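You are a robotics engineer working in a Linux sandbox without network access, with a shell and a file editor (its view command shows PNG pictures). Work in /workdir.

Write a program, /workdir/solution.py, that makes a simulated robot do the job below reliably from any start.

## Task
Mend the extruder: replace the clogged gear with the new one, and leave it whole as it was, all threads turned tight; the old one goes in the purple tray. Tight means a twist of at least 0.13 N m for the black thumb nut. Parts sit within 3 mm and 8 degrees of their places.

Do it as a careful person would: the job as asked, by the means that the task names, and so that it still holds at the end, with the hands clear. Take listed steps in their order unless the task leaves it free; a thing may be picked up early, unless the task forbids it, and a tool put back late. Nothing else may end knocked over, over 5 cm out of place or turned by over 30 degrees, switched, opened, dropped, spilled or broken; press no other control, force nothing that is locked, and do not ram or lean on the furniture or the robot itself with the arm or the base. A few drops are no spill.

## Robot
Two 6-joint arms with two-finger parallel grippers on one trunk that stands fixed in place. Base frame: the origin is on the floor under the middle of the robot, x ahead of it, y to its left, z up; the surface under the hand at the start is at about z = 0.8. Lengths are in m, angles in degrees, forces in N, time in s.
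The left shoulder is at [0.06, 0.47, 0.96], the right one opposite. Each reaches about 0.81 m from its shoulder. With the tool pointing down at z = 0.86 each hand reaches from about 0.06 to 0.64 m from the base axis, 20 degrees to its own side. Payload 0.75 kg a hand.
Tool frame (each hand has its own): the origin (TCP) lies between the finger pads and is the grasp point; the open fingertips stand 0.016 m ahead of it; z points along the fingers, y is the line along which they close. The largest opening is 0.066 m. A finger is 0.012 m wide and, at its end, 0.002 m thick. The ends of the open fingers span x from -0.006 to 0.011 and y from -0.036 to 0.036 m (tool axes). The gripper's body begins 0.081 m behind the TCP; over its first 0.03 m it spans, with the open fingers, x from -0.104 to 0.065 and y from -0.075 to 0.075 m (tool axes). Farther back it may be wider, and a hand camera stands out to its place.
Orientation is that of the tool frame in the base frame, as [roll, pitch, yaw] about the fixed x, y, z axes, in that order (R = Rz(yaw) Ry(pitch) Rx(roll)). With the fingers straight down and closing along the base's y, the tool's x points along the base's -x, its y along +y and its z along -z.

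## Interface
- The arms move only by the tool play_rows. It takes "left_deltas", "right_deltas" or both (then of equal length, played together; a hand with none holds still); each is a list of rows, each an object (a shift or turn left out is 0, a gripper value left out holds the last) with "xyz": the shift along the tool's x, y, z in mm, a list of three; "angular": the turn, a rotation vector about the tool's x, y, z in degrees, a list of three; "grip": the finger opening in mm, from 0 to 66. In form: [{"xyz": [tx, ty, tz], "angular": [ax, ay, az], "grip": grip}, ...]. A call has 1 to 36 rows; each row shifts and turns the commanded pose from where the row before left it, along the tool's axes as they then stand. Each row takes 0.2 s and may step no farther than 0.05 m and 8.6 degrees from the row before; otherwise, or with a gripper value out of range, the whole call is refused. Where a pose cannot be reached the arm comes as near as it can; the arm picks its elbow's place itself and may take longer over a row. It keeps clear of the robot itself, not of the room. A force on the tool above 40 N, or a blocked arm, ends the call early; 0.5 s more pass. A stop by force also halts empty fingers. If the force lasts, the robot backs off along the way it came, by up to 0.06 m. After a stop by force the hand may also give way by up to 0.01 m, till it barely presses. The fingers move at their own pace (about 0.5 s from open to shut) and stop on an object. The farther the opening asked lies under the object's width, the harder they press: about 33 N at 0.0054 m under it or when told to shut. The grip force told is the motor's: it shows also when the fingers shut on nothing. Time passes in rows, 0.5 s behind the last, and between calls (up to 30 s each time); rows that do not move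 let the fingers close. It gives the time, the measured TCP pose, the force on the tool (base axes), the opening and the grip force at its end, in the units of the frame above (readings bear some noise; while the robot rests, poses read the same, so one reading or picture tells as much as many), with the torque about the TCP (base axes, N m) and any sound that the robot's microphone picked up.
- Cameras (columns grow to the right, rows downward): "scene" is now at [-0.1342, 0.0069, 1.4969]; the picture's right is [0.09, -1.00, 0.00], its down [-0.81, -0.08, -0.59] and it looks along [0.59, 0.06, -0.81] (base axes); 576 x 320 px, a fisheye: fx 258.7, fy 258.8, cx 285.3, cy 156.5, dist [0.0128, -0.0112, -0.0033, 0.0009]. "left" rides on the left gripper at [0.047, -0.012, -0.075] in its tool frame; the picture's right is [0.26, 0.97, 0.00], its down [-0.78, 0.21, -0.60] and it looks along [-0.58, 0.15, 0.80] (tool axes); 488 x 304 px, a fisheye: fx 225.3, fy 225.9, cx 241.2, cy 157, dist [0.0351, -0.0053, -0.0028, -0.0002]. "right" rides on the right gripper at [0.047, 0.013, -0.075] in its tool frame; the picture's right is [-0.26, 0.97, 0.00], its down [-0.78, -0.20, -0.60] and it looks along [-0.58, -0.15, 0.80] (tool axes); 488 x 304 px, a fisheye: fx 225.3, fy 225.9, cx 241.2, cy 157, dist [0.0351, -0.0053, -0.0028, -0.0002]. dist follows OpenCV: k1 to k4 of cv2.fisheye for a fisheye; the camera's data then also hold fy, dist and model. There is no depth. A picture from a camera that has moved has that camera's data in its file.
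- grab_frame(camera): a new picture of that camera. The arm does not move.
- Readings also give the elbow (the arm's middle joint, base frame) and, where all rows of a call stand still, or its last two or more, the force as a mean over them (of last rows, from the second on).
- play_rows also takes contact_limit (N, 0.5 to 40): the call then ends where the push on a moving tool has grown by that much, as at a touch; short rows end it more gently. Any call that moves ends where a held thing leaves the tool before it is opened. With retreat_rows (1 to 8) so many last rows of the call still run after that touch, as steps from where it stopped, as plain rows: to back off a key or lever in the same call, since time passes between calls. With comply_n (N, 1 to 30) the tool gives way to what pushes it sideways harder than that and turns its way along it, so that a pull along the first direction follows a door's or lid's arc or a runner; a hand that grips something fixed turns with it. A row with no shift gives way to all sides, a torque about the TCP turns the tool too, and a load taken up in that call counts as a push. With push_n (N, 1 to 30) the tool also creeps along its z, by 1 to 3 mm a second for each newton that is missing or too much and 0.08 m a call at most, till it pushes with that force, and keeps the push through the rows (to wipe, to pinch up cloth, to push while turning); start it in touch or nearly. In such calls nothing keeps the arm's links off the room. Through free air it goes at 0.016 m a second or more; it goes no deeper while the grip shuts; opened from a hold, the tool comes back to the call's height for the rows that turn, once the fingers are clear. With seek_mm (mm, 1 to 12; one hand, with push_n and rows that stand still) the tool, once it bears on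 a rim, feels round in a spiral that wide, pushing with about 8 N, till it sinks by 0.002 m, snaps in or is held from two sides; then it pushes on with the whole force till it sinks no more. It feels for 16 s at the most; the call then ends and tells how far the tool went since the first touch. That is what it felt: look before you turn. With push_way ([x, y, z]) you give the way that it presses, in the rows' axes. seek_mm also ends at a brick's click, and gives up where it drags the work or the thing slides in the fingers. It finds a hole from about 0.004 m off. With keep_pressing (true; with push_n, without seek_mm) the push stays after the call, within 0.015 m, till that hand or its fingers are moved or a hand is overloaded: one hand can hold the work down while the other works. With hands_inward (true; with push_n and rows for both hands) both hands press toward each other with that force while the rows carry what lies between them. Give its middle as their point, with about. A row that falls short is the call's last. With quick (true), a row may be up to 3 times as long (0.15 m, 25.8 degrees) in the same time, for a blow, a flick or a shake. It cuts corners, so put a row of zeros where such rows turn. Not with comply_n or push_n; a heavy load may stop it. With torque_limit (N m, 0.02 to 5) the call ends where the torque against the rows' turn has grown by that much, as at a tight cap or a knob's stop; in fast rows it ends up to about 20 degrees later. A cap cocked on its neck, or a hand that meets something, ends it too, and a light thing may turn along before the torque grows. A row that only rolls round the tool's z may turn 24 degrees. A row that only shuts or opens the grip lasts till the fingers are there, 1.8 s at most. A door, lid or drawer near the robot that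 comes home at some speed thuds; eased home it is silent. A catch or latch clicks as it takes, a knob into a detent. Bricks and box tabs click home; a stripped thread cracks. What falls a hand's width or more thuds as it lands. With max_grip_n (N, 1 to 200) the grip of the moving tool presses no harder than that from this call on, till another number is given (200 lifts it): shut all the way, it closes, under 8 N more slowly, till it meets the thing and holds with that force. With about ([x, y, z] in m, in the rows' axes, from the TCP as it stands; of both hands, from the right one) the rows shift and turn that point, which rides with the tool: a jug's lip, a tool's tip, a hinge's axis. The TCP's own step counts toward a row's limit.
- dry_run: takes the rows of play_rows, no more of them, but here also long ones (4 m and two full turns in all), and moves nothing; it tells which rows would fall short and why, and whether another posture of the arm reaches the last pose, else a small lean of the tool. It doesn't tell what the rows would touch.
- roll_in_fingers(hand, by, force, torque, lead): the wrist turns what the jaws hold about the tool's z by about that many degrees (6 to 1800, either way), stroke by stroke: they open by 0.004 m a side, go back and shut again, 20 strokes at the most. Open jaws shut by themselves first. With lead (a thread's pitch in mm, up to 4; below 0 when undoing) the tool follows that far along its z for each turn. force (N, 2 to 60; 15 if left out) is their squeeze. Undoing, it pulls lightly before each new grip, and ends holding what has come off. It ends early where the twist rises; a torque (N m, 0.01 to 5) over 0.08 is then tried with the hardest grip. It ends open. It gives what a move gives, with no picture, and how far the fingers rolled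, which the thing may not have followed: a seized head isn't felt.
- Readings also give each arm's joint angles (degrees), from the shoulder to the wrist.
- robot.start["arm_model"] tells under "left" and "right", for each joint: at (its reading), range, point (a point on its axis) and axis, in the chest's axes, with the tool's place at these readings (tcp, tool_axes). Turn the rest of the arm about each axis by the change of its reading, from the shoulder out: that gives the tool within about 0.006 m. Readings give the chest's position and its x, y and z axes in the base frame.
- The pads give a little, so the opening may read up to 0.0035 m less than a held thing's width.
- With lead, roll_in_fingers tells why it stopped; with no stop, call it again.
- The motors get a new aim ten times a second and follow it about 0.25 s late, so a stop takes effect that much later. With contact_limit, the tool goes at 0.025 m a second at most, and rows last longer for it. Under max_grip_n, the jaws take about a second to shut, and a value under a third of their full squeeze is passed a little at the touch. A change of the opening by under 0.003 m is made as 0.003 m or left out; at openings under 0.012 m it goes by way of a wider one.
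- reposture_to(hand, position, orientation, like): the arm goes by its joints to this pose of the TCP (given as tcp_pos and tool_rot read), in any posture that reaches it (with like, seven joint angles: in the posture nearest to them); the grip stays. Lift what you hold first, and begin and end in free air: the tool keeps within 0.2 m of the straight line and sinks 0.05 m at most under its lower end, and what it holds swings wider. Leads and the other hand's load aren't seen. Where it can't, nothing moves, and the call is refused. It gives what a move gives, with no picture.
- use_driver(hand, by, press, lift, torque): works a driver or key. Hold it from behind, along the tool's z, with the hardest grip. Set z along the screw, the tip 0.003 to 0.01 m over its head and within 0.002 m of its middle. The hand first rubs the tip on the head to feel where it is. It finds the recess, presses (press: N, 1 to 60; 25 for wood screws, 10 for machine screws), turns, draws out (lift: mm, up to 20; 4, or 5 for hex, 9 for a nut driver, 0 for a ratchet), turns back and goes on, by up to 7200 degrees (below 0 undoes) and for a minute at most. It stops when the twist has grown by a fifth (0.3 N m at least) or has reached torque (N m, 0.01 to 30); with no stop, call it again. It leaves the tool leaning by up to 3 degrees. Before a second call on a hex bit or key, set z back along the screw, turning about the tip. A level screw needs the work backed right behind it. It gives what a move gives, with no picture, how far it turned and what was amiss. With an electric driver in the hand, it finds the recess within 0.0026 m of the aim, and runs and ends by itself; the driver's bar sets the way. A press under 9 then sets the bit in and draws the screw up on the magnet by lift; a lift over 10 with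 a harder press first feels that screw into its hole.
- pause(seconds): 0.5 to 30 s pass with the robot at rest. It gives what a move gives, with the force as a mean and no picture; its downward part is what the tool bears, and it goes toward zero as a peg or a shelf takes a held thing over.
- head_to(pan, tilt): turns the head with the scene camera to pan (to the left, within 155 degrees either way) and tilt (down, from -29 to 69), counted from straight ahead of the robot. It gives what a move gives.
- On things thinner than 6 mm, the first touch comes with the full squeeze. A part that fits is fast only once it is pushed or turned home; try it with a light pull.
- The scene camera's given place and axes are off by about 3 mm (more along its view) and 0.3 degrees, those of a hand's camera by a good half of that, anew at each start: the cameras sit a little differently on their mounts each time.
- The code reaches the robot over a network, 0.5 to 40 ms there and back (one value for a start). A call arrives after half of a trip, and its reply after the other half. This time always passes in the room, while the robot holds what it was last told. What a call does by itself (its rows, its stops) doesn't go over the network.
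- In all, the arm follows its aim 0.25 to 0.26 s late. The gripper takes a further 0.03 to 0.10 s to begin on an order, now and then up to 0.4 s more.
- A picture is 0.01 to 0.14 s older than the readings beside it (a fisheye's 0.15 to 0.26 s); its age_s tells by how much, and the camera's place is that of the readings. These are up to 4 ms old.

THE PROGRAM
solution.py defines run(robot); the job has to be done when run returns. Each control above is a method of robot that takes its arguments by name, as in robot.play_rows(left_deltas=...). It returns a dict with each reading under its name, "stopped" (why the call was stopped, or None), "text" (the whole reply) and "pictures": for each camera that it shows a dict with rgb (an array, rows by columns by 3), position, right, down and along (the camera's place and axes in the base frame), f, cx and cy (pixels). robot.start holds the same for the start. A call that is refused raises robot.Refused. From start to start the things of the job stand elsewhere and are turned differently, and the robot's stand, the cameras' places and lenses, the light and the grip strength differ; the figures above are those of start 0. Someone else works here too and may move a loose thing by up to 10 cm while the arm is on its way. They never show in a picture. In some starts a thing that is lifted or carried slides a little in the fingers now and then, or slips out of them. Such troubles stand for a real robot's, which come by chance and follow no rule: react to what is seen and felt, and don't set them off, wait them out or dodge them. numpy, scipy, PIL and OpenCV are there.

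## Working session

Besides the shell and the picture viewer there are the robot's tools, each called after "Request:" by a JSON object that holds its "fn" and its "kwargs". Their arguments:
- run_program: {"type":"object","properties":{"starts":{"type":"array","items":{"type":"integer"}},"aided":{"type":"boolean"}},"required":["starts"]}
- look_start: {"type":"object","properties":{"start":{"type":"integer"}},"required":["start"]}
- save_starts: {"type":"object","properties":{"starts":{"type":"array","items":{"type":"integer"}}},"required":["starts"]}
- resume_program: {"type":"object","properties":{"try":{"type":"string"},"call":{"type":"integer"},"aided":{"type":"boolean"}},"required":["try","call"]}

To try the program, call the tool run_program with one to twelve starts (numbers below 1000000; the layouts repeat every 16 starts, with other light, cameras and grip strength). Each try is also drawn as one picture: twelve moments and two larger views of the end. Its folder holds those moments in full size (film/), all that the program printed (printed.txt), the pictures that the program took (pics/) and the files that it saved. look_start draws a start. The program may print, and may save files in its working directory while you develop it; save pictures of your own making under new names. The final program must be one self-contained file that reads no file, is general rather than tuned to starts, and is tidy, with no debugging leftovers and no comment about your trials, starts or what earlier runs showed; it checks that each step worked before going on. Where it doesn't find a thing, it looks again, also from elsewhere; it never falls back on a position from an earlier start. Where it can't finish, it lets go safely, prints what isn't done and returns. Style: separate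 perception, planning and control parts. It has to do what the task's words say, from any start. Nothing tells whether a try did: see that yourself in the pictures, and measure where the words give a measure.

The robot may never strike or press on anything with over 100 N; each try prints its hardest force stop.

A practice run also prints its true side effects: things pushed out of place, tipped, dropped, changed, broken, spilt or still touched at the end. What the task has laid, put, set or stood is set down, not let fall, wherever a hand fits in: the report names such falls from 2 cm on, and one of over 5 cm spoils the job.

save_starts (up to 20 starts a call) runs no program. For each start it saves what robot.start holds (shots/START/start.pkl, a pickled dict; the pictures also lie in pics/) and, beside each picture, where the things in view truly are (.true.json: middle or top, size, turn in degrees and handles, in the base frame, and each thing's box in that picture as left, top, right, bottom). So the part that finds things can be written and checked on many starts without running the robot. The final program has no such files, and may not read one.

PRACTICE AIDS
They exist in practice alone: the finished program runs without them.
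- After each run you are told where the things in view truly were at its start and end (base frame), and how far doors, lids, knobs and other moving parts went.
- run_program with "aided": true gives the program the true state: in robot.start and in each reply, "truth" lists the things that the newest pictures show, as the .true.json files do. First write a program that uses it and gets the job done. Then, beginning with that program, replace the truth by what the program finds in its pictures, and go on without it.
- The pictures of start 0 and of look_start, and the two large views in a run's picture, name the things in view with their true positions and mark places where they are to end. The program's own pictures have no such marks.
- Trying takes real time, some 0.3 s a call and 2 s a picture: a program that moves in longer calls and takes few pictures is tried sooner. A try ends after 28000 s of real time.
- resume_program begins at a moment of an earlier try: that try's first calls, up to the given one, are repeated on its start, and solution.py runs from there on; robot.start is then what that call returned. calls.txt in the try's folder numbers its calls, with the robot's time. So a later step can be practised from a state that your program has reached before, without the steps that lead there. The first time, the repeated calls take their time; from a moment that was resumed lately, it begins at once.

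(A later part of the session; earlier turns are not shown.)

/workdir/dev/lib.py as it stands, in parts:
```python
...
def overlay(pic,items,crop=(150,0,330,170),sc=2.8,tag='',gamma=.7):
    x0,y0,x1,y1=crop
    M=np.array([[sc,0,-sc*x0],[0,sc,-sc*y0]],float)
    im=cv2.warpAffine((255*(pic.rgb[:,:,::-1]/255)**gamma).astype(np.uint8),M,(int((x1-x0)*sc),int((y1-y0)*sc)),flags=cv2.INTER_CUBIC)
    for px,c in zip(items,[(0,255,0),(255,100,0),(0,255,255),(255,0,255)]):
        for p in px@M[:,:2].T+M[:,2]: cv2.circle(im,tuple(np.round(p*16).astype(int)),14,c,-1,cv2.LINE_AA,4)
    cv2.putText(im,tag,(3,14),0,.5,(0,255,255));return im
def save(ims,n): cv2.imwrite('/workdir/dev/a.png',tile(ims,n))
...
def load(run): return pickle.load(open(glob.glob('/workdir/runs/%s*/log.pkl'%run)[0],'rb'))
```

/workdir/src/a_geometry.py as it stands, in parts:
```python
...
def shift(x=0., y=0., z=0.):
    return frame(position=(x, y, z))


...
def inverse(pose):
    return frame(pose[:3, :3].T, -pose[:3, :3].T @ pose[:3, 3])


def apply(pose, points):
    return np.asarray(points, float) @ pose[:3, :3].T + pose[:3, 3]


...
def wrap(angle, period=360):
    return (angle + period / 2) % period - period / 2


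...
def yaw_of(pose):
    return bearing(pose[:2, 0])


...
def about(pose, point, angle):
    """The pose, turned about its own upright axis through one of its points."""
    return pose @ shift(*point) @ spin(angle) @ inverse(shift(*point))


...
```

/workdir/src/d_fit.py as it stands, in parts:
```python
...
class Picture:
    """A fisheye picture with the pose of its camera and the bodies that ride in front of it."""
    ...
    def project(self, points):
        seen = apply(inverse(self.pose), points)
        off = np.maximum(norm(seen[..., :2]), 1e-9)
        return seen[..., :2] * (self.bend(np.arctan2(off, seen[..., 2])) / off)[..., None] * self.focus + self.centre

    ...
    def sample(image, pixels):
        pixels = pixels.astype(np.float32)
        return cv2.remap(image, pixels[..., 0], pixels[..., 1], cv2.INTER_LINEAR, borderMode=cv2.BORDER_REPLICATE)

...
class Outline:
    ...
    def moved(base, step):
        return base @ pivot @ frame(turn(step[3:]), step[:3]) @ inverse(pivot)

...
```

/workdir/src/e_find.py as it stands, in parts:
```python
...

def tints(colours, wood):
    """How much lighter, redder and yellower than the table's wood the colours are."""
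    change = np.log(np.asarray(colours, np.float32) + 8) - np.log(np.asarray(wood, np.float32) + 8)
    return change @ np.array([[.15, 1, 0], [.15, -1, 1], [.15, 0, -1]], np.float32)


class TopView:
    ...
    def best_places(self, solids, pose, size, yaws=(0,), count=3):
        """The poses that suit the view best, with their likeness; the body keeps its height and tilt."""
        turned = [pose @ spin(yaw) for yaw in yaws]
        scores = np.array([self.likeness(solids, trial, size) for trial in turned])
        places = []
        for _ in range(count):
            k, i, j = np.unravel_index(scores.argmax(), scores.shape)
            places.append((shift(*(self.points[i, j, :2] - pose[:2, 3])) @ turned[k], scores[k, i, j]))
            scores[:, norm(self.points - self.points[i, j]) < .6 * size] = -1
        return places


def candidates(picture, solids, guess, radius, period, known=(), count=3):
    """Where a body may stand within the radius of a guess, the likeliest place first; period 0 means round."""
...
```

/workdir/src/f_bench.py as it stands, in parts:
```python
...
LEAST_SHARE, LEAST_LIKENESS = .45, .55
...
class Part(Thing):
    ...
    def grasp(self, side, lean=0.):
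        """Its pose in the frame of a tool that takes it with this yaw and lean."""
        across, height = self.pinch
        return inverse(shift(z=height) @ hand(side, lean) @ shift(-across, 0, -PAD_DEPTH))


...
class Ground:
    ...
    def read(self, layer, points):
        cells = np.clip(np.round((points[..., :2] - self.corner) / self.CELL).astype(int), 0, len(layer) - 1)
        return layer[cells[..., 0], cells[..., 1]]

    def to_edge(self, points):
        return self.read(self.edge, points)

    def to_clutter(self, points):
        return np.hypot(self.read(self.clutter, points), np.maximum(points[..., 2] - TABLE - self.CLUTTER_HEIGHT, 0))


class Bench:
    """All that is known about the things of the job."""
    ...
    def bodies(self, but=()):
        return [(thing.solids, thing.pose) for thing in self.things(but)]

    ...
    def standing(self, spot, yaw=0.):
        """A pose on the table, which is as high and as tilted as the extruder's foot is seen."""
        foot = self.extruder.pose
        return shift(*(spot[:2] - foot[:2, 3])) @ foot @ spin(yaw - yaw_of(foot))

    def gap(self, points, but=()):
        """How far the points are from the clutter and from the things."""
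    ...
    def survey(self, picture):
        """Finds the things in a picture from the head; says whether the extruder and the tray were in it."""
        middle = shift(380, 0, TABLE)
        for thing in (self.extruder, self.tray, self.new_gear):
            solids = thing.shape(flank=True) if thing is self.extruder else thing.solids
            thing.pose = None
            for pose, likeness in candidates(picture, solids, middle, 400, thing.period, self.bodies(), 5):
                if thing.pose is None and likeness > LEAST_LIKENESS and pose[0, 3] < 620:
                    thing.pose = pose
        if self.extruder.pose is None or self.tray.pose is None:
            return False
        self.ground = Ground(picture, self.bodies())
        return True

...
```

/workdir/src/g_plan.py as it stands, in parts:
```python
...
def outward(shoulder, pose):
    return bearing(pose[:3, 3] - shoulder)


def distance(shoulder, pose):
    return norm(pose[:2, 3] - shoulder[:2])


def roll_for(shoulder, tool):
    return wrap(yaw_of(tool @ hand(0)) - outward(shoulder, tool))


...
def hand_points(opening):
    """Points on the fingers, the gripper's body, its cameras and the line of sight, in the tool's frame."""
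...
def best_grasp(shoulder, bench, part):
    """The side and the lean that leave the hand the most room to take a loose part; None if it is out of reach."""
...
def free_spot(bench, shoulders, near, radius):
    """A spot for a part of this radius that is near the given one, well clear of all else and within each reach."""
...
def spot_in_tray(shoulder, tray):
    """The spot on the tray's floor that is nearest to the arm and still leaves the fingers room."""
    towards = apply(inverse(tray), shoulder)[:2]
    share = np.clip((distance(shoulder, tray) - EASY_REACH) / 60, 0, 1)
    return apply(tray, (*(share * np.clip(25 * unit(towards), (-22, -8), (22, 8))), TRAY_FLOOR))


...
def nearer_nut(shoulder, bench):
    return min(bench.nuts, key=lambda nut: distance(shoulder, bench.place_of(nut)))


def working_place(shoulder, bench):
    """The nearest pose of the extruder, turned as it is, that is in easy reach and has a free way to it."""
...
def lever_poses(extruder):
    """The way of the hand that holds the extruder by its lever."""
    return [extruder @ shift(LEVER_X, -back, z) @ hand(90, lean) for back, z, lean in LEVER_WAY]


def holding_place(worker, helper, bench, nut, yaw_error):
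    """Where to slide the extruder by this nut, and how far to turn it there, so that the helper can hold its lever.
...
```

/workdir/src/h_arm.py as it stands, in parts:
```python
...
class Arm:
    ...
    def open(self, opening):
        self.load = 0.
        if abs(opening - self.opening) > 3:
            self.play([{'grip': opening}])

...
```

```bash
        """The tool's yaw against the extruder when the wrist has this roll."""
        pose = self.bench.extruder.pose
        return outward(self.shoulder, pose) + roll - yaw_of(pose)

    def start_nut(self, nut):
        """Sets the carried nut on its stud and gives it a first turn."""
        arm = self.arm
        at, place = self.offer(nut, self.side_for(STROKE / 2))
        arm.land(at(nut.entry - 2), rise=11, free=False)
        arm.press(7)
        arm.roll(-45, still=3)
        found = place()
        if norm(found[:2]) > 2.5 or abs(found[2] - nut.entry) > 4:
            raise Trouble('the %s missed its stud' % nut.name)
        self.let_go(nut.opening)
        nut.level = nut.entry - PITCH * 45 / 360

    def come_to_nut(self, nut, grasp):
        """Brings the open hand over a nut on its stud, or rolls it there if it is round the nut already."""
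        arm, bench = self.arm, self.bench
        goal = bench.place_of(nut) @ inverse(grasp)
        arm.open(nut.opening)
        if norm((goal - arm.pose)[:3, 3]) < 6:
            arm.roll(arm.angles_for(goal)[5] - arm.angles[5], still=3)
        else:
            self.travel(leaned(self.shoulder, goal @ shift(z=-32)))
        bench.see(self.look(), bench.extruder, ROUGH_DOUBT)

    def grip_nut(self, nut, grasp):
        self.arm.land(self.bench.place_of(nut) @ inverse(grasp), rise=6, still=0)
        self.arm.shut_on(nut.width)

    def stroke(self, nut, angle, force):
        """Turns a nut once, and the open hand back. Gives how far the extruder turned along with the nut."""
        arm, extruder = self.arm, self.bench.extruder
        before = extruder.pose
        self.grip_nut(nut, nut.grasp(self.side_for(-np.sign(angle) * STROKE / 2)))
        arm.press(force)
        arm.roll(angle, still=0)
        self.let_go(nut.opening)
        arm.roll(-angle, still=3)
        level, nut.level = nut.level, np.clip(nut.level + PITCH * angle / 360, nut.seat, nut.entry)
        turns = np.linspace(0, angle, int(abs(angle) / 8) + 2)
        self.bench.see(self.look(), extruder, guesses=[about(before, nut.pin, along) for along in turns])
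        along = angle / 2 + wrap(yaw_of(extruder.pose) - yaw_of(before) - angle / 2)
        nut.level = np.clip(level + PITCH * (angle - along) / 360, nut.seat, nut.entry)
        return along

    def unscrew(self, nut):
        """Unscrews a nut and ends holding it."""
        self.come_to_nut(nut, nut.grasp(self.side_for(-STROKE / 2)))
        for force in (14, 20, 26):
            if nut.level > nut.seat + .2 or self.stroke(nut, SHORT_STROKE, force) < SHORT_STROKE / 3:
                break
        else:
            raise Trouble('the %s does not come loose' % nut.name)
        for _ in range(12):
            if nut.level >= nut.entry:
                self.close_in(nut, nut.grasp(self.side_for(-STROKE / 2)), ())
                self.arm.shut_on(nut.width)
                self.arm.press(4)
                self.arm.roll(STROKE / 2)
                self.arm.press(0)
                if self.draw_off(nut):
                    return
                self.come_to_nut(nut, nut.grasp(self.side_for(-STROKE / 2)))
            self.stroke(nut, STROKE, 7)
        raise Trouble('the %s does not come off' % nut.name)

    def screw_down(self, nut):
        """Turns a nut that is on its stud until it takes the extruder along."""
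        self.come_to_nut(nut, nut.grasp(self.side_for(STROKE / 2)))
        for _ in range(20):
            left = (nut.level - nut.seat) / PITCH * 360
            if self.stroke(nut, -np.clip(left - 80, SHORT_STROKE, STROKE), 9) < -14:
                nut.level = nut.seat
                return
        raise Trouble('the %s does not screw down' % nut.name)

    def drag(self, nut, goal):
        """Slides or turns the extruder on the table, by a nut that is screwed down."""
        arm, bench, extruder = self.arm, self.bench, self.bench.extruder

        def left():
            way = apply(goal, (*nut.pin, 0)) - apply(extruder.pose, (*nut.pin, 0))
            return way[:2], wrap(yaw_of(goal) - yaw_of(extruder.pose))

        way, angle = left()
        if norm(way) < 10 and abs(angle) < 6:
            return
        side, place = self.side_for(-angle / 2), bench.place_of(nut)
        lean = least_lean(self.shoulder, nut, [place, shift(*way + 6 * unit(way)) @ place], side)
        if lean is None:
            raise Trouble('the extruder is out of reach')
        self.close_in(nut, nut.grasp(side, lean), (32,))
        arm.shut_on(nut.width)
        arm.press(0)
        for _ in range(4):
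            way, angle = left()
            if norm(way) < 6 and abs(angle) < 4:
                break
            before = arm.pose
            moved = shift(*way + min(norm(way) / 2, 3) * unit(way)) @ about(extruder.pose, nut.pin, angle)
            arm.move(moved @ inverse(extruder.pose) @ before, step=6, still=3)
            expected = arm.pose @ inverse(before) @ extruder.pose
            extruder.pose = expected = bench.standing(expected[:2, 3], yaw_of(expected))
            turns = np.linspace(0, -angle, int(abs(angle) / 8) + 2)
            bench.see(self.look(), extruder, ROUGH_DOUBT, [about(expected, nut.pin, along) for along in turns])
        self.let_go(nut.opening)
        way, angle = left()
        if norm(way) > 15 or abs(angle) > 10:
            raise Trouble('the extruder does not follow the hand')

    def hold_lever(self, extruder):
        """Comes in from the side and grips the lever of the extruder, which has about this pose."""
        arm, solids = self.arm, self.bench.extruder.shape(flank=True)
        yaw = outward(self.shoulder, extruder)
        arm.open(34)
        self.travel(shift(*(extruder[:2, 3] - 200 * heading(yaw)), TABLE + 170) @ hand(yaw, 30), still=0)
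        self.way_out = [arm.pose]
        trim = np.zeros(3)
        for index in range(len(LEVER_WAY)):
            goal = lever_poses(extruder)[index]
            self.way_out.insert(0, goal)
            arm.move(shift(*trim) @ goal, step=12 if index < 3 else 6, still=3)
            trim = np.clip(trim + .7 * (goal - arm.pose)[:3, 3], -6, 6)
            if index >= 2:
                doubt = (8, 8, 8, 4, 8, 5) if index == 2 else (3, 3, 3, 1, 1, 2)
                guesses = [extruder @ spin(yaw) for yaw in range(-16, 17, 4)]
                extruder, share = track(arm.picture(), solids, extruder, doubt, guesses=guesses, radius=40)
                if share < LEAST_SHARE:
                    raise Trouble('the lever is not in view')
        arm.shut_on(6)
        arm.press(0)

    def leave_lever(self):
        self.let_go(34)
        self.arm.move(*self.way_out, step=12, still=0)
        self.way_out = []

    def tighten(self, nut):
        """Turns a nut tight while the extruder is held, with the camera's side of the hand towards the holder."""
        arm = self.arm
        roll = np.clip(roll_for(self.shoulder, self.bench.extruder.pose @ hand(90)) + 40, 80 - MOST_ROLL, MOST_ROLL)
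        grasp = shift(.8) @ nut.grasp(self.side_for(roll))
        for _ in range(6):
            self.close_in(nut, grasp, (28,))
            arm.roll(-6, still=5)
            friction, twists = arm.twist, [0., 0., 0.]
            arm.shut_on(nut.width)
            arm.press(5)
            for _ in range(11):
                arm.roll(-7, still=5)
                twists.append(abs(arm.twist - friction))
                slipping = twists[-1] > LEAST_TWIST and twists[-1] < twists[-3] + .02
                if twists[-1] > TIGHT_TWIST or slipping:
                    break
            self.let_go(nut.opening)
            if max(twists) > LEAST_TWIST:
                return
        raise Trouble('the %s does not get tight' % nut.name)


E
cat > src/j_job.py <<'E'
# ---------------------------------------------------------------- control: the job

class Job:
    """The steps of the repair. Each goes on from the state that it finds, so it can be tried again."""

    def __init__(self, robot):
        self.robot, self.bench = robot, Bench()
        self.worker, self.helper = (Hand(Arm(robot, side), self.bench) for side in ('left', 'right'))
        self.home, self.yaw_error = None, 0.

    def steps(self):
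        bench = self.bench
        return [('find the things', self.survey),
                ('bring the extruder within reach', self.bring_near),
                *[('take the %s off' % part.name, self.remove, part) for part in (*bench.nuts, bench.cover)],
                ('put the old gear in the tray', self.discard),
                *[('fit the %s' % part.name, self.refit, part) for part in (bench.new_gear, bench.cover)],
                *[('screw the %s on' % nut.name, self.screw_on, nut) for nut in bench.nuts],
                ('tighten the nuts', self.tighten),
                ('put the extruder back', self.put_back)]

    def survey(self):
        bench = self.bench
        self.helper.park()
        self.worker.park()
        for pan in (3, 25, -20):
            self.robot.head_to(pan=pan, tilt=52)
            self.robot.pause(seconds=.5)
            if bench.survey(Picture(self.robot.grab_frame(camera='scene')['pictures']['scene'])):
                break
        else:
            raise Trouble('the extruder or the tray is not in view')
        for each in (self.worker, self.helper):
            each.arm.calibrate()
        seen = bench.extruder.pose
        self.worker.find(bench.extruder)
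        self.yaw_error = np.clip(wrap(yaw_of(bench.extruder.pose) - yaw_of(seen)), -10, 10)
        if bench.new_gear.pose is None:
            self.worker.find(bench.new_gear)

    def bring_near(self):
        bench, worker = self.bench, self.worker
        if self.home is None:
            worker.travel(leaned(worker.shoulder, bench.extruder.pose @ shift(z=135) @ hand(worker.side_for(0))))
            bench.see(worker.look(), bench.extruder, (6, 6, 3, 1.5, 1.5, 5))
            self.home = bench.extruder.pose
        if distance(worker.shoulder, bench.extruder.pose) > EASY_REACH + 5:
            worker.drag(nearer_nut(worker.shoulder, bench), working_place(worker.shoulder, bench))

    def take(self, part):
        """Gets a part into the worker's hand, from wherever it is."""
        worker = self.worker
        if worker.part is part:
            return
        if part.level is None:
            worker.pick_up(part)
        elif part in self.bench.nuts:
            worker.unscrew(part)
        else:
            worker.take_off(part)

    def remove(self, part):
        if part.pose is None:
            self.take(part)
            self.worker.put_aside(self.bench.extruder.pose[:2, 3])

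    def discard(self):
        self.take(self.bench.old_gear)
        self.worker.put_in_tray()

    def take_upright(self, part):
        """Takes a part; if that needs a lean, it is first stood down nearer by."""
        worker = self.worker
        self.take(part)
        if angle_between(worker.grasp[:3, 2], (0, 0, -1)) > 8:
            worker.put_aside(worker.arm.pose[:2, 3])
            self.take(part)

    def refit(self, part):
        if part.level is None:
            self.take_upright(part)
            self.worker.put_on(part)

    def screw_on(self, nut):
        if nut.level is None:
            self.take_upright(nut)
            self.worker.start_nut(nut)
        self.worker.screw_down(nut)

    def tighten(self):
        bench, worker, helper = self.bench, self.worker, self.helper
        nut = nearer_nut(worker.shoulder, bench)
        moved, angle = holding_place(worker.shoulder, helper.shoulder, bench, nut, self.yaw_error)
        worker.drag(nut, moved)
        worker.drag(nut, about(moved, nut.pin, angle))
        roll = np.clip(roll_for(worker.shoulder, bench.extruder.pose @ hand(90)), -MOST_ROLL, MOST_ROLL)
        worker.travel(bench.extruder.pose @ shift(*STUDS[0], 140) @ hand(worker.side_for(roll)))
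        bench.see(worker.look(), bench.extruder)
        helper.hold_lever(shift(*bench.extruder.pose[:2, 3], TABLE) @ spin(yaw_of(bench.extruder.pose) - self.yaw_error))
        for nut in bench.nuts:
            worker.tighten(nut)
        worker.rise()
        helper.leave_lever()
        helper.park()

    def put_back(self):
        bench, worker = self.bench, self.worker
        nut = nearer_nut(worker.shoulder, bench)
        worker.drag(nut, about(bench.extruder.pose, nut.pin, wrap(yaw_of(self.home) - yaw_of(bench.extruder.pose))))
        worker.drag(nut, self.home)

    def recover(self, trouble):
        """Gets the hands into a safe state and finds out where things are."""
        bench, worker = self.bench, self.worker
        part = worker.part
        if part and worker.arm.has_lost_load():
            part.pose = bench.standing(worker.arm.pose[:2, 3], yaw_of(worker.arm.pose @ worker.grasp))
            worker.part, trouble = None, Missing(part)
        if not worker.part:
            worker.let_go(max(worker.arm.opening, 35))
        worker.rise()
        if self.helper.way_out:
            self.helper.leave_lever()
            self.helper.park()
        if isinstance(trouble, Missing):
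            worker.find(trouble.thing)

    def attempt(self, step, *arguments):
        trouble = None
        for _ in range(4):
            try:
                if trouble:
                    self.recover(trouble)
                return step(*arguments)
            except (Trouble, self.robot.Refused) as new:
                print('Trouble: %s' % new)
                trouble = new
        raise Trouble(trouble)

    def withdraw(self):
        """Sets down what is still carried and takes both hands away."""
        for each in (self.worker, self.helper):
            try:
                if each.part and not each.arm.has_lost_load():
                    each.put_aside(each.arm.pose[:2, 3])
                if each.way_out:
                    each.leave_lever()
                each.arm.open(max(each.arm.opening, 35))
                each.park()
            except (Trouble, self.robot.Refused) as trouble:
                print('Trouble: %s' % trouble)

    def run(self):
        steps = self.steps()
        try:
            while steps:
                self.attempt(*steps[0][1:])
                steps.pop(0)
        except Trouble:
            print('Not done: %s.' % ', '.join(step[0] for step in steps))
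        self.withdraw()


def run(robot):
    Job(robot).run()
E
sed -i 's/^        self.part, self.grasp = None, None    # what it carries, and that part.s pose in the tool.s frame/&\n        self.way_out = []                     # the way back from the lever/' src/i_hand.py
cat > dev/h.py <<'E'


# ---- dev harness
import pickle,os,time,sys,traceback
np.set_printoptions(suppress=True,linewidth=200,precision=1)
LOG=[];DEV=dict(calls=0,truth={},now={},last=None,depth=0);RESUME=None;STOP_AFTER=None
class Spy:
    def __init__(s,r):
        s._r=r;s.start=r.start;s.Refused=r.Refused;s._see(r.start)
        if 'arm_model' not in s.start or len(s.start.get('pictures') or {})<3:
            base=pickle.load(open('/workdir/shots/0/start.pkl','rb'));s.start=dict(s.start);s.start['pictures']=dict(s.start.get('pictures') or {})
            s.start.setdefault('arm_model',base['arm_model'])
            for h in ('left','right'):
                T=lambda q:frame(Rotation.from_euler('xyz',q[h+'_tool_rot'],degrees=True).as_matrix(),1000*np.array(q[h+'_tcp_pos']))
                c=T(s.start)@inverse(T(base))@camera_pose(base['pictures'][h])
                s.start['pictures'].setdefault(h,dict(position=c[:3,3]/1000,right=c[:3,0],down=c[:3,1],along=c[:3,2]))
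    def _see(s,a):
        k={}
        for t in a.get('truth') or []:
            if 'centre' in t: k.setdefault(t['name'],[]).append(t)
        DEV['truth'].update(k)
        if k: DEV['now']=k
        if 'clock' in a: DEV['last']=a
    def __getattr__(s,n):
        f=getattr(s._r,n)
        def g(**kw):
            a=f(**kw);DEV['calls']+=1;s._see(a)
            if n=='grab_frame' and kw['camera']=='scene': pickle.dump((a['pictures']['scene'],a.get('truth')),open('scene%d.pkl'%DEV['calls'],'wb'))
            ex=[l for l in a.get('text','').split('\n') if 'sound' in l.lower() or 'heard' in l.lower()]
            if a.get('stopped') or ex: note('!!',a.get('stopped'),ex,a['text'][:300].replace('\n','|'))
            return a
        return g
def brief(*names):
    out=[]
    for n,ts in DEV['now'].items():
        if any(k in n for k in names or ('gear','nut','extruder')):
            for t in ts: out.append('%s%s y%d t%d'%(n.split()[0][:3]+n.split()[-1][:3],tuple(int(round(v*1000)) for v in np.array(t['centre'])-[0,0,.8]),t['yaw'],t['tilt']))
    return ' '.join(out).replace(', ',',')
def note(*a):
    with open('trace.txt','a') as f: print('[%d %.0f]'%(DEV['calls'],DEV['last']['clock']),' '*DEV['depth'],*a,file=f)
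def short(v):
    if hasattr(v,'name'): return v.name
    if isinstance(v,np.ndarray) and v.shape==(4,4): return '<%.1f %.1f %.1f y%.1f t%.1f,%.1f>'%(*v[:3,3],yaw_of(v),*(57.3*v[:2,2]))
    if isinstance(v,(float,np.floating)): return '%.2f'%v
    if isinstance(v,(tuple,list)): return '('+' '.join(short(x) for x in v[:3])+')'
    if isinstance(v,Picture) or callable(v): return ''
    return str(v)
def traced(cls,name,before=False,extra=None):
    f=getattr(cls,name)
    def g(s,*a,**k):
        if before: note('>',name,*map(short,a));DEV['depth']+=1
        try: r=f(s,*a,**k)
        finally: DEV['depth']-=before
        if not before or r is not None or extra: note('<' if before else '',name,*([] if before else map(short,a)),'' if r is None else '= '+short(r),extra(s,*a) if extra else '')
        return r
    setattr(cls,name,g)
_picture=Arm.picture
def _pic(s):
    p=_picture(s);p.n=len(LOG)
    LOG.append(dict(tag=sys._getframe(2).f_code.co_name,side=s.side,rgb=p.rgb.astype(np.uint8),f=p.focus,c=p.centre,lens=p.lens,pose=p.pose,tool=p.tool,opening=s.opening,truth=DEV['now'],call=DEV['calls'],fits=[],poses=[]))
    note('#%d'%p.n,LOG[-1]['tag'],short(p.tool@hand(0)),'j6 %.0f op %.1f'%(s.angles[5],s.opening),'F',np.array(DEV['last'][s.side+'_contact_force']),brief());return p
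Arm.picture=_pic
_track=track
def track(picture,solids,pose,doubt,others=(),guesses=None,radius=30):
    T,sh=_track(picture,solids,pose,doubt,others,guesses,radius)
    if hasattr(picture,'n'):
        o=Outline(picture,solids,T,others);LOG[picture.n]['fits'].append(o.pixels);LOG[picture.n]['poses'].append((len(solids),pose,T,sh))
        note('   fit[%d] %.2f n%d'%(len(solids),sh,len(o)),short(T),'moved',(T-pose)[:3,3],'in tool',(inverse(picture.tool)@T)[:3,3],'tilt',(inverse(picture.tool)@T)[:2,2]*57.3)
    return T,sh
for n in 'find close_in pick_up draw_off take_off set_down put_aside put_in_tray offer put_on start_nut unscrew screw_down drag hold_lever leave_lever tighten'.split(): traced(Hand,n,True)
traced(Hand,'stroke',extra=lambda s,nut,*a:'level %.2f'%nut.level)
traced(Bench,'search');traced(Arm,'shut_on',extra=lambda s,*a:'%.1f'%s.opening);traced(Arm,'calibrate',extra=lambda s:s.mount_error)
traced(Arm,'land',extra=lambda s,p,*a:'miss %s trim %s'%((s.pose-p)[:3,3],s.trim));traced(Arm,'touch_down',extra=lambda s,p,*a:'at %s'%((s.pose-p)[:3,3]))
_roll=Arm.roll
def _r(s,angle,still=2):
    _roll(s,angle,still)
    if still==5: note('   roll %.0f j6 %.1f Tz %.3f op %.1f'%(angle,s.angles[5],s.twist,s.opening),np.array(DEV['last'][s.side+'_contact_force']))
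Arm.roll=_r
def objects(job):
    b=job.bench;o=dict(job=job,bench=b,ex=b.extruder,tray=b.tray,left=job.worker.arm,right=job.helper.arm,w=job.worker,h=job.helper)
    o.update({p.name:p for p in b.extruder.parts})
    if b.ground: o['ground']=b.ground
    return o
KEEP='home yaw_error pose level aim trim mount mount_error load grasp way_out corner edge clutter'.split()
def keep(job,index):
    d={n:{k:v for k,v in vars(o).items() if k in KEEP and not(k=='pose' and isinstance(o,Arm))} for n,o in objects(job).items()}
    pickle.dump(dict(call=DEV['calls'],index=index,state=d),open('ck%d.pkl'%index,'wb'))
def restore(job,path):
    d=pickle.load(open('/workdir/runs/'+path,'rb'));DEV['calls']=d['call'];job.bench.ground=Ground.__new__(Ground)
    for n,o in objects(job).items(): vars(o).update(d['state'][n])
    return d['index']
_attempt=Job.attempt
def _att(s,step,*a):
    note('=== STEP',DEV['index'],step.__name__,*map(short,a));_attempt(s,step,*a);DEV['index']+=1;keep(s,DEV['index']);note('=== done; next ck%d at call %d'%(DEV['index'],DEV['calls']))
Job.attempt=_att
_recover=Job.recover
def _rec(s,t): note('!!! RECOVER',t);print('[%d] step %d'%(DEV['calls'],DEV['index']));_recover(s,t)
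Job.recover=_rec
def run(robot):
    try:
        job=Job(Spy(robot));DEV['index']=first=restore(job,RESUME) if RESUME else 0
        steps=job.steps()[first:STOP_AFTER];job.steps=lambda:list(steps);job.run();print('t=%.0f pics %d'%(DEV['last']['clock'],len(LOG)))
    finally: pickle.dump(LOG,open('log.pkl','wb'))
E
cat > dev/mk.sh <<'E'
#!/bin/sh
# mk.sh ["python line"]: library + harness; mk.sh final: library alone
cd /workdir
if [ "$1" = final ]; then cat src/[a-j]_*.py > solution.py; else cat src/[a-j]_*.py dev/h.py > solution.py; echo "$1" >> solution.py; fi
python3 -m py_compile solution.py
E
sed -i "s/for f in ('a_geometry','b_solids','c_models','d_fit','e_find'): exec(open('\/workdir\/src\/%s.py'%f).read())/for f in sorted(glob.glob('\/workdir\/src\/[a-j]_*.py')): exec(open(f).read())/; s/from plot import grid,plot/from plot import grid as tile,plot/; s/grid(ims,n)/tile(ims,n)/" dev/lib.py
sh dev/mk.sh; python3 -m pyflakes solution.py 2>&1 | head; head -5 dev/lib.py
```

```text
python3.13: No module named pyflakes
import sys,pickle,glob,time
sys.path.insert(0,'/workdir/dev')
for f in sorted(glob.glob('/workdir/src/[a-j]_*.py')): exec(open(f).read())
from plot import grid as tile,plot
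np.set_printoptions(suppress=True,precision=2,linewidth=180)
```

```bash
cd /workdir; cat > dev/t20.py <<'E'
exec(open('/workdir/dev/lib.py').read())
SL,SR=np.array([60,470,960.]),np.array([60,-470,960.])
ims=[]
for s in (16,17,19,20,21,23):
    sv=pickle.load(open('/workdir/runs/025_start%d/survey.pkl'%s,'rb'));p=Picture(sv['scene'])
    b=Bench();t=time.time();ok=b.survey(p);t1=time.time()-t
    xs,ys=np.meshgrid(np.arange(700,100,-1.5),np.arange(450,-330,-1.5),indexing='ij');P=np.stack([xs,ys,0*xs+800],-1)
    im=Picture.sample(p.rgb,p.project(P))[:,:,::-1].astype(np.uint8).copy()
    im[b.ground.to_clutter(P)<1]//=np.array([3,3,1],np.uint8);im[(b.ground.to_edge(P)<1)]//=np.array([1,3,3],np.uint8)
    px=lambda q:(int((450-q[1])/1.5),int((700-q[0])/1.5))
    def motor(T,c): cv2.polylines(im,[np.array([px(q) for q in apply(T,[(21,21,0),(-21,21,0),(-21,-21,0),(14,-21,0),(14,-45,0),(21,-45,0)])])],True,c,1)
    motor(b.extruder.pose,(0,255,0));info=''
    t=time.time()
    if distance(SL,b.extruder.pose)>525: b.extruder.pose=working_place(SL,b);motor(b.extruder.pose,(0,255,255))
    t2=time.time()-t
    if b.new_gear.pose is not None:
        g=best_grasp(SL,b,b.new_gear);tool=b.new_gear.pose@inverse(b.new_gear.grasp(*g));info+=' gear roll %.0f lean %d'%(roll_for(SL,tool),g[1]);cv2.circle(im,px(b.new_gear.pose[:,3]),6,(0,255,0))
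    for part in (*b.nuts,b.cover):
        sp=free_spot(b,[SL],b.extruder.pose[:2,3],part.width*.7);part.pose=b.standing(sp);cv2.circle(im,px(sp),int(part.width*.7/1.5),(255,255,255))
    cv2.circle(im,px(spot_in_tray(SL,b.tray.pose)),4,(255,255,255))
    for part in b.extruder.parts: part.pose=None
    nut=nearer_nut(SL,b);t=time.time();moved,angle=holding_place(SL,SR,b,nut,0);t3=time.time()-t;H=about(moved,nut.pin,angle);motor(H,(255,255,0))
    cor=np.vstack([apply(tool,hand_points(34)) for tool in lever_poses(H)[::2]])
    for q in cor[cor[:,2]<850]: cv2.circle(im,px(q),1,(255,255,0))
    print(s,ok,'%.1f %.1f %.1f'%(t1,t2,t3),info,'hold L %.0f R %.0f angle %.0f aside %.0f room %.0f'%(distance(SL,H),distance(SR,H),angle,wrap(yaw_of(H)+90-outward(SR,moved@shift(*nut.pin))),b.gap(cor,but=[b.extruder]).min()))
    ims.append(im)
save(ims,3)
E
python3 dev/t20.py
```

```text
16 True 3.6 0.0 0.3  gear roll 30 lean 0 hold L 482 R 730 angle 145 aside 0 room 27
17 True 3.7 0.0 0.4  hold L 392 R 677 angle 101 aside -12 room 26
19 True 3.7 0.0 0.4  gear roll 0 lean 0 hold L 439 R 641 angle 91 aside 0 room 56
20 True 3.6 0.1 0.4  hold L 448 R 605 angle 111 aside 0 room 26
21 True 3.6 0.1 0.4  gear roll 15 lean 0 hold L 473 R 632 angle 62 aside 0 room 25
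23 True 3.7 0.0 0.4  hold L 449 R 671 angle 5 aside 0 room 29
```

View /workdir/dev/a.png

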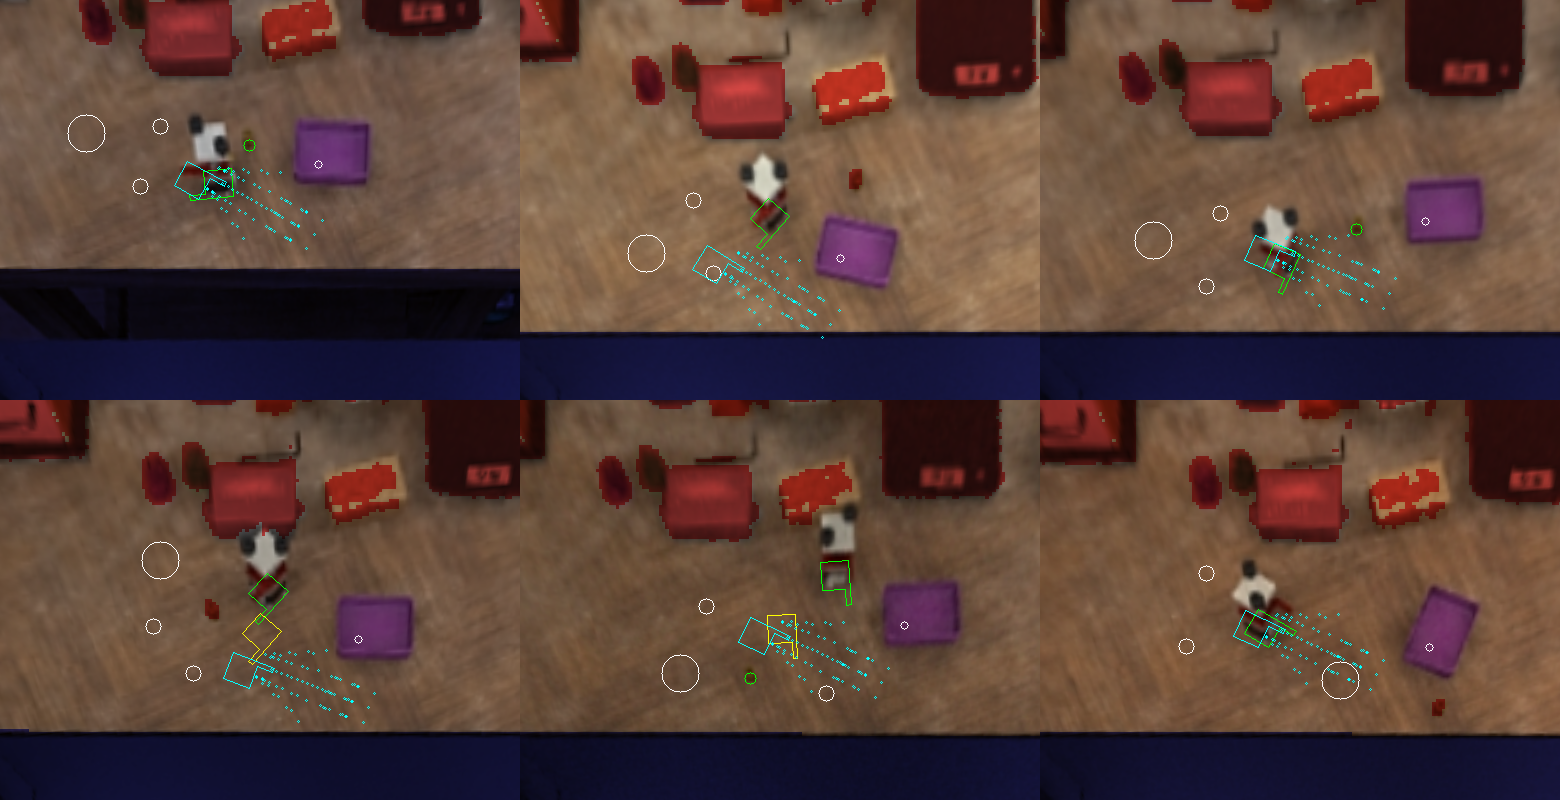

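```bash
cd /workdir; cat > dev/t21.py <<'E'
exec(open('/workdir/dev/lib.py').read())
TR=pickle.load(open('/workdir/dev/truths.pkl','rb'))
ims=[]
for s in (16,17,19,20,21,23):
    sv=pickle.load(open('/workdir/runs/025_start%d/survey.pkl'%s,'rb'));p=Picture(sv['scene'])
    b=Bench();b.survey(p);b.new_gear.pose=None
    g=[1000*np.array(t['centre']) for t in sv['truth'] if t['name']=='new gear'][0]
    print(s,g[:2],[('%.2f'%sc,T[:2,3].round()) for T,sc in candidates(p,b.new_gear.solids,shift(380,0,800),400,0,b.bodies(),8)])
    u,v=p.project(g).astype(int);ims.append(overlay(p,[],(u-12,v-12,u+12,v+12),10,gamma=1));print(p.rgb[v-3:v+4,u].astype(int).tolist())
save(ims,6)
E
python3 dev/t21.py
```

```text
16 [485.  76.] [('0.79', array([796., 132.])), ('0.76', array([796., 132.])), ('0.75', array([796., 132.])), ('0.75', array([796., 132.])), ('0.74', array([482.,  76.])), ('0.74', array([796., 132.])), ('0.74', array([796., 132.])), ('0.20', array([648.,  29.]))]
[[115, 90, 69], [105, 81, 55], [83, 61, 29], [94, 72, 36], [84, 62, 27], [69, 47, 15], [57, 34, 8]]
17 [417. -56.] [('0.78', array([702.,  85.])), ('0.73', array([421., -55.])), ('0.40', array([697., 407.])), ('0.21', array([735., 421.])), ('0.21', array([735., 421.])), ('0.20', array([716., 414.])), ('0.16', array([735., 421.])), ('0.16', array([730., 418.]))]
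[[101, 76, 40], [90, 65, 25], [99, 74, 31], [112, 85, 43], [85, 58, 20], [78, 51, 19], [93, 66, 39]]
19 [351. -25.] [('0.78', array([707., 132.])), ('0.76', array([709., 132.])), ('0.75', array([709., 132.])), ('0.75', array([707., 132.])), ('0.75', array([707., 132.])), ('0.74', array([707., 132.])), ('0.73', array([707., 132.])), ('0.71', array([355., -25.]))]
[[89, 65, 26], [88, 63, 26], [82, 56, 23], [63, 38, 8], [64, 39, 13], [88, 63, 41], [98, 74, 54]]
20 [372. 121.] [('0.35', array([777., 423.])), ('0.33', array([712., 364.])), ('0.30', array([777., 425.])), ('0.25', array([777., 425.])), ('0.20', array([752., 383.])), ('0.19', array([742., 379.])), ('0.15', array([752., 383.])), ('0.10', array([777., 425.]))]
[[95, 71, 48], [97, 74, 47], [94, 70, 43], [74, 50, 25], [77, 53, 30], [83, 59, 38], [95, 71, 51]]
21 [281. 102.] [('0.82', array([702., 135.])), ('0.81', array([702., 135.])), ('0.81', array([282., 104.])), ('0.80', array([702., 135.])), ('0.80', array([700., 135.])), ('0.78', array([700., 135.])), ('0.78', array([700., 135.])), ('0.77', array([700., 135.]))]
[[79, 57, 26], [58, 38, 2], [78, 57, 20], [85, 62, 26], [71, 48, 16], [64, 41, 13], [98, 73, 47]]
23 [ 233. -148.] [('0.39', array([707., 353.])), ('0.35', array([766., 409.])), ('0.30', array([766., 409.])), ('0.25', array([766., 409.])), ('0.16', array([766., 407.])), ('0.16', array([815., 440.])), ('0.13', array([766., 409.])), ('0.13', array([742., 367.]))]
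[[105, 74, 41], [83, 54, 18], [82, 54, 17], [93, 67, 26], [90, 63, 25], [68, 39, 8], [68, 41, 14]]
```

View /workdir/dev/a.png

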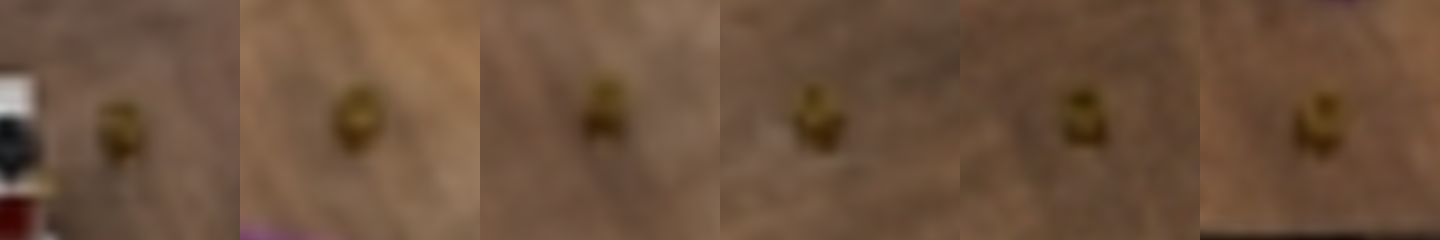

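```bash
cd /workdir; python3 - <<'E'
p='src/e_find.py';s=open(p).read()
s=s.replace('''        places = []
''','''        scores[:, self.points[..., 0] > FARTHEST] = -1
        places = []
''')
s=s.replace('''def tints(''','''FARTHEST = 620.                               # no hand gets farther ahead


def tints(''',1)
open(p,'w').write(s)
p='src/f_bench.py';s=open(p).read()
s=s.replace('''            for pose, likeness in candidates(picture, solids, middle, 400, thing.period, self.bodies(), 5):
                if thing.pose is None and likeness > LEAST_LIKENESS and pose[0, 3] < 620:
                    thing.pose = pose
''','''            pose, likeness = candidates(picture, solids, middle, 400, thing.period, self.bodies())[0]
            if likeness > LEAST_LIKENESS:
                thing.pose = pose
''')
open(p,'w').write(s)
E
python3 dev/t21.py | grep -v '^\[\[' | cut -c1-130; sh dev/mk.sh
```

```text
16 [485.  76.] [('0.75', array([482.,  76.])), ('0.75', array([482.,  76.])), ('0.74', array([482.,  76.])), ('0.45', array([618.,
17 [417. -56.] [('0.73', array([421., -55.])), ('0.40', array([557., -23.])), ('0.28', array([554., -23.])), ('0.17', array([557.,
19 [351. -25.] [('0.71', array([355., -25.])), ('0.44', array([559.,  27.])), ('0.23', array([559.,  27.])), ('0.16', array([559.,
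20 [372. 121.] [('0.78', array([376., 130.])), ('0.38', array([559., -81.])), ('0.14', array([559., -81.])), ('0.13', array([559.,
21 [281. 102.] [('0.81', array([282., 104.])), ('0.36', array([547.,  34.])), ('0.21', array([547.,  34.])), ('0.20', array([547.,
23 [ 233. -148.] [('0.80', array([ 233., -147.])), ('0.40', array([554., -91.])), ('0.15', array([554., -91.])), ('0.15', array([5
```

Request:
{"fn": "run_program", "kwargs": {"starts": [7,0], "aided": true}}

```text
start 7: the program ran to its end; ended at 504 s after 399 calls; force stops 0; side effects: extruder cover is still touched; picture: runs/026_start7/film.png
truly, at the start (base frame, m): extruder motor middle [0.354, 0.109, 0.839], turned -31.0 degrees; new gear middle [0.233, -0.148, 0.81], turned -144.0 degrees; extruder cover middle [0.358, 0.116, 0.869], turned -31.0 degrees; black thumb nut middle [0.337, 0.111, 0.88], turned -31.0 degrees; black thumb nut middle [0.38, 0.122, 0.88], turned -31.0 degrees; worn tray top [0.343, -0.149, 0.804], turned 158.0 degrees; purple tray middle [0.343, -0.149, 0.811], turned 158.0 degrees; sanding block middle [0.54, -0.1, 0.815], turned -75.0 degrees; grey printed cover middle [0.525, 0.06, 0.815], turned -90.0 degrees; hex key middle [0.62, 0.04, 0.802], turned -85.0 degrees; purple misprint middle [0.56, 0.2, 0.818], turned -90.0 degrees; green misprint middle [0.58, 0.145, 0.817], turned -90.0 degrees; scrap mill crank middle [0.68, 0.363, 0.935], turned to 0.0 degrees (shut 0.0, open 360.0); orange printed mount middle [0.69, 0.03, 0.81], turned -90.0 degrees; steel parts dish middle [0.72, -0.08, 0.821], turned -90.0 degrees; kitchen scale middle [0.65, -0.28, 0.809], turned -90.0 degrees
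truly, at the end (base frame, m): extruder motor middle [0.335, 0.159, 0.839], turned 36.0 degrees; new gear middle [0.336, 0.159, 0.854], turned 6.0 degrees; extruder cover middle [0.306, 0.402, 1.069], turned 172.0 degrees; black thumb nut middle [0.321, 0.273, 0.806], turned 156.0 degrees; clogged gear middle [0.342, -0.131, 0.814], turned -103.0 degrees; worn tray top [0.344, -0.146, 0.804], turned 158.0 degrees; kitchen scale tare button middle [0.564, -0.335, 0.819], slid to -0.0 (shut 0.0, open 0.002); purple tray middle [0.344, -0.146, 0.811], turned 158.0 degrees; scrap mill crank middle [0.68, 0.363, 0.935], turned to 0.0 degrees (shut 0.0, open 360.0); blue pla filament spool middle [0.605, -0.54, 0.831], turned -70.0 degrees; purple misprint middle [0.56, 0.2, 0.818], turned -90.0 degrees; scrap mill drawer middle [0.669, 0.39, 0.841], slid to 0.0 (shut 0.0, open 0.085)
truly, parts that move: scrap mill crank turns from 0 (shut) to 360 (open) degrees: 0 at the start, 0 to 0 on the way, 0 at the end; scrap mill drawer slides from 0 (shut) to 85 (open) mm: 0 at the start, 0 to 0 on the way, 0 at the end; kitchen scale tare button slides from 0 (shut) to 2 (open) mm: -0 at the start, -0 to -0 on the way, -0 at the end; brass insert of the orange mount slides from 0 (shut) to 10 (open) mm: 0 at the start, 0 to 0 on the way, 0 at the end; brass insert of the blue mount slides from 0 (shut) to 10 (open) mm: 0 at the start, 0 to 0 on the way, 0 at the end; press heater switch turns from 0 (shut) to 50 (open) degrees: -0 at the start, -0 to -0 on the way, -0 at the end
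Trouble: the first nut is not where it was
[365] step 8
Trouble: the first nut is not where it was
[377] step 8
Trouble: the first nut is not where it was
[384] step 8
Trouble: the first nut is not where it was
Not done: screw the first nut on, screw the second nut on, tighten the nuts, put the extruder back.
t=504 pics 80

start 0: the program ran to its end; ended at 399 s after 316 calls; force stops 0; side effects: none; picture: runs/026_start0/film.png
truly, at the start (base frame, m): extruder motor middle [0.426, 0.13, 0.839], turned -174.0 degrees; new gear middle [0.485, 0.076, 0.81], turned 22.0 degrees; extruder cover middle [0.427, 0.122, 0.869], turned -174.0 degrees; black thumb nut middle [0.441, 0.139, 0.88], turned -174.0 degrees; black thumb nut middle [0.413, 0.105, 0.88], turned -174.0 degrees; worn tray top [0.463, -0.047, 0.804], turned -92.0 degrees; purple tray middle [0.463, -0.047, 0.811], turned -92.0 degrees; sanding block middle [0.64, 0.0, 0.815], turned -75.0 degrees; grey printed cover middle [0.625, 0.16, 0.815], turned -90.0 degrees
truly, at the end (base frame, m): extruder motor middle [0.406, 0.144, 0.839], turned -146.0 degrees; new gear middle [0.411, 0.137, 0.854], turned -36.0 degrees; extruder cover middle [0.487, 0.114, 0.804], turned 153.0 degrees; black thumb nut middle [0.51, 0.213, 0.806], turned -15.0 degrees; black thumb nut middle [0.42, 0.242, 0.806], turned -15.0 degrees; clogged gear middle [0.456, -0.024, 0.814], turned -94.0 degrees; worn tray top [0.463, -0.047, 0.804], turned -92.0 degrees
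truly, parts that move: brass insert of the blue mount slides from 0 (shut) to 10 (open) mm: 0 at the start, 0 to 0 on the way, 0 at the end; scrap mill drawer slides from 0 (shut) to 85 (open) mm: 0 at the start, 0 to 0 on the way, 0 at the end; scrap mill crank turns from 0 (shut) to 360 (open) degrees: 0 at the start, 0 to 0 on the way, 0 at the end; brass insert of the orange mount slides from 0 (shut) to 10 (open) mm: 0 at the start, 0 to 0 on the way, 0 at the end
Trouble: the left arm was stopped: stopped in row 1 (left hand): the held thing left the tool; the commanded pose is now the measured one
[309] step 7
Trouble: the left hand lost what it held
[310] step 7
Trouble: the left hand lost what it held
[311] step 7
Trouble: the left hand lost what it held
Not done: fit the cover, screw the first nut on, screw the second nut on, tighten the nuts, put the extruder back.
t=399 pics 54
```

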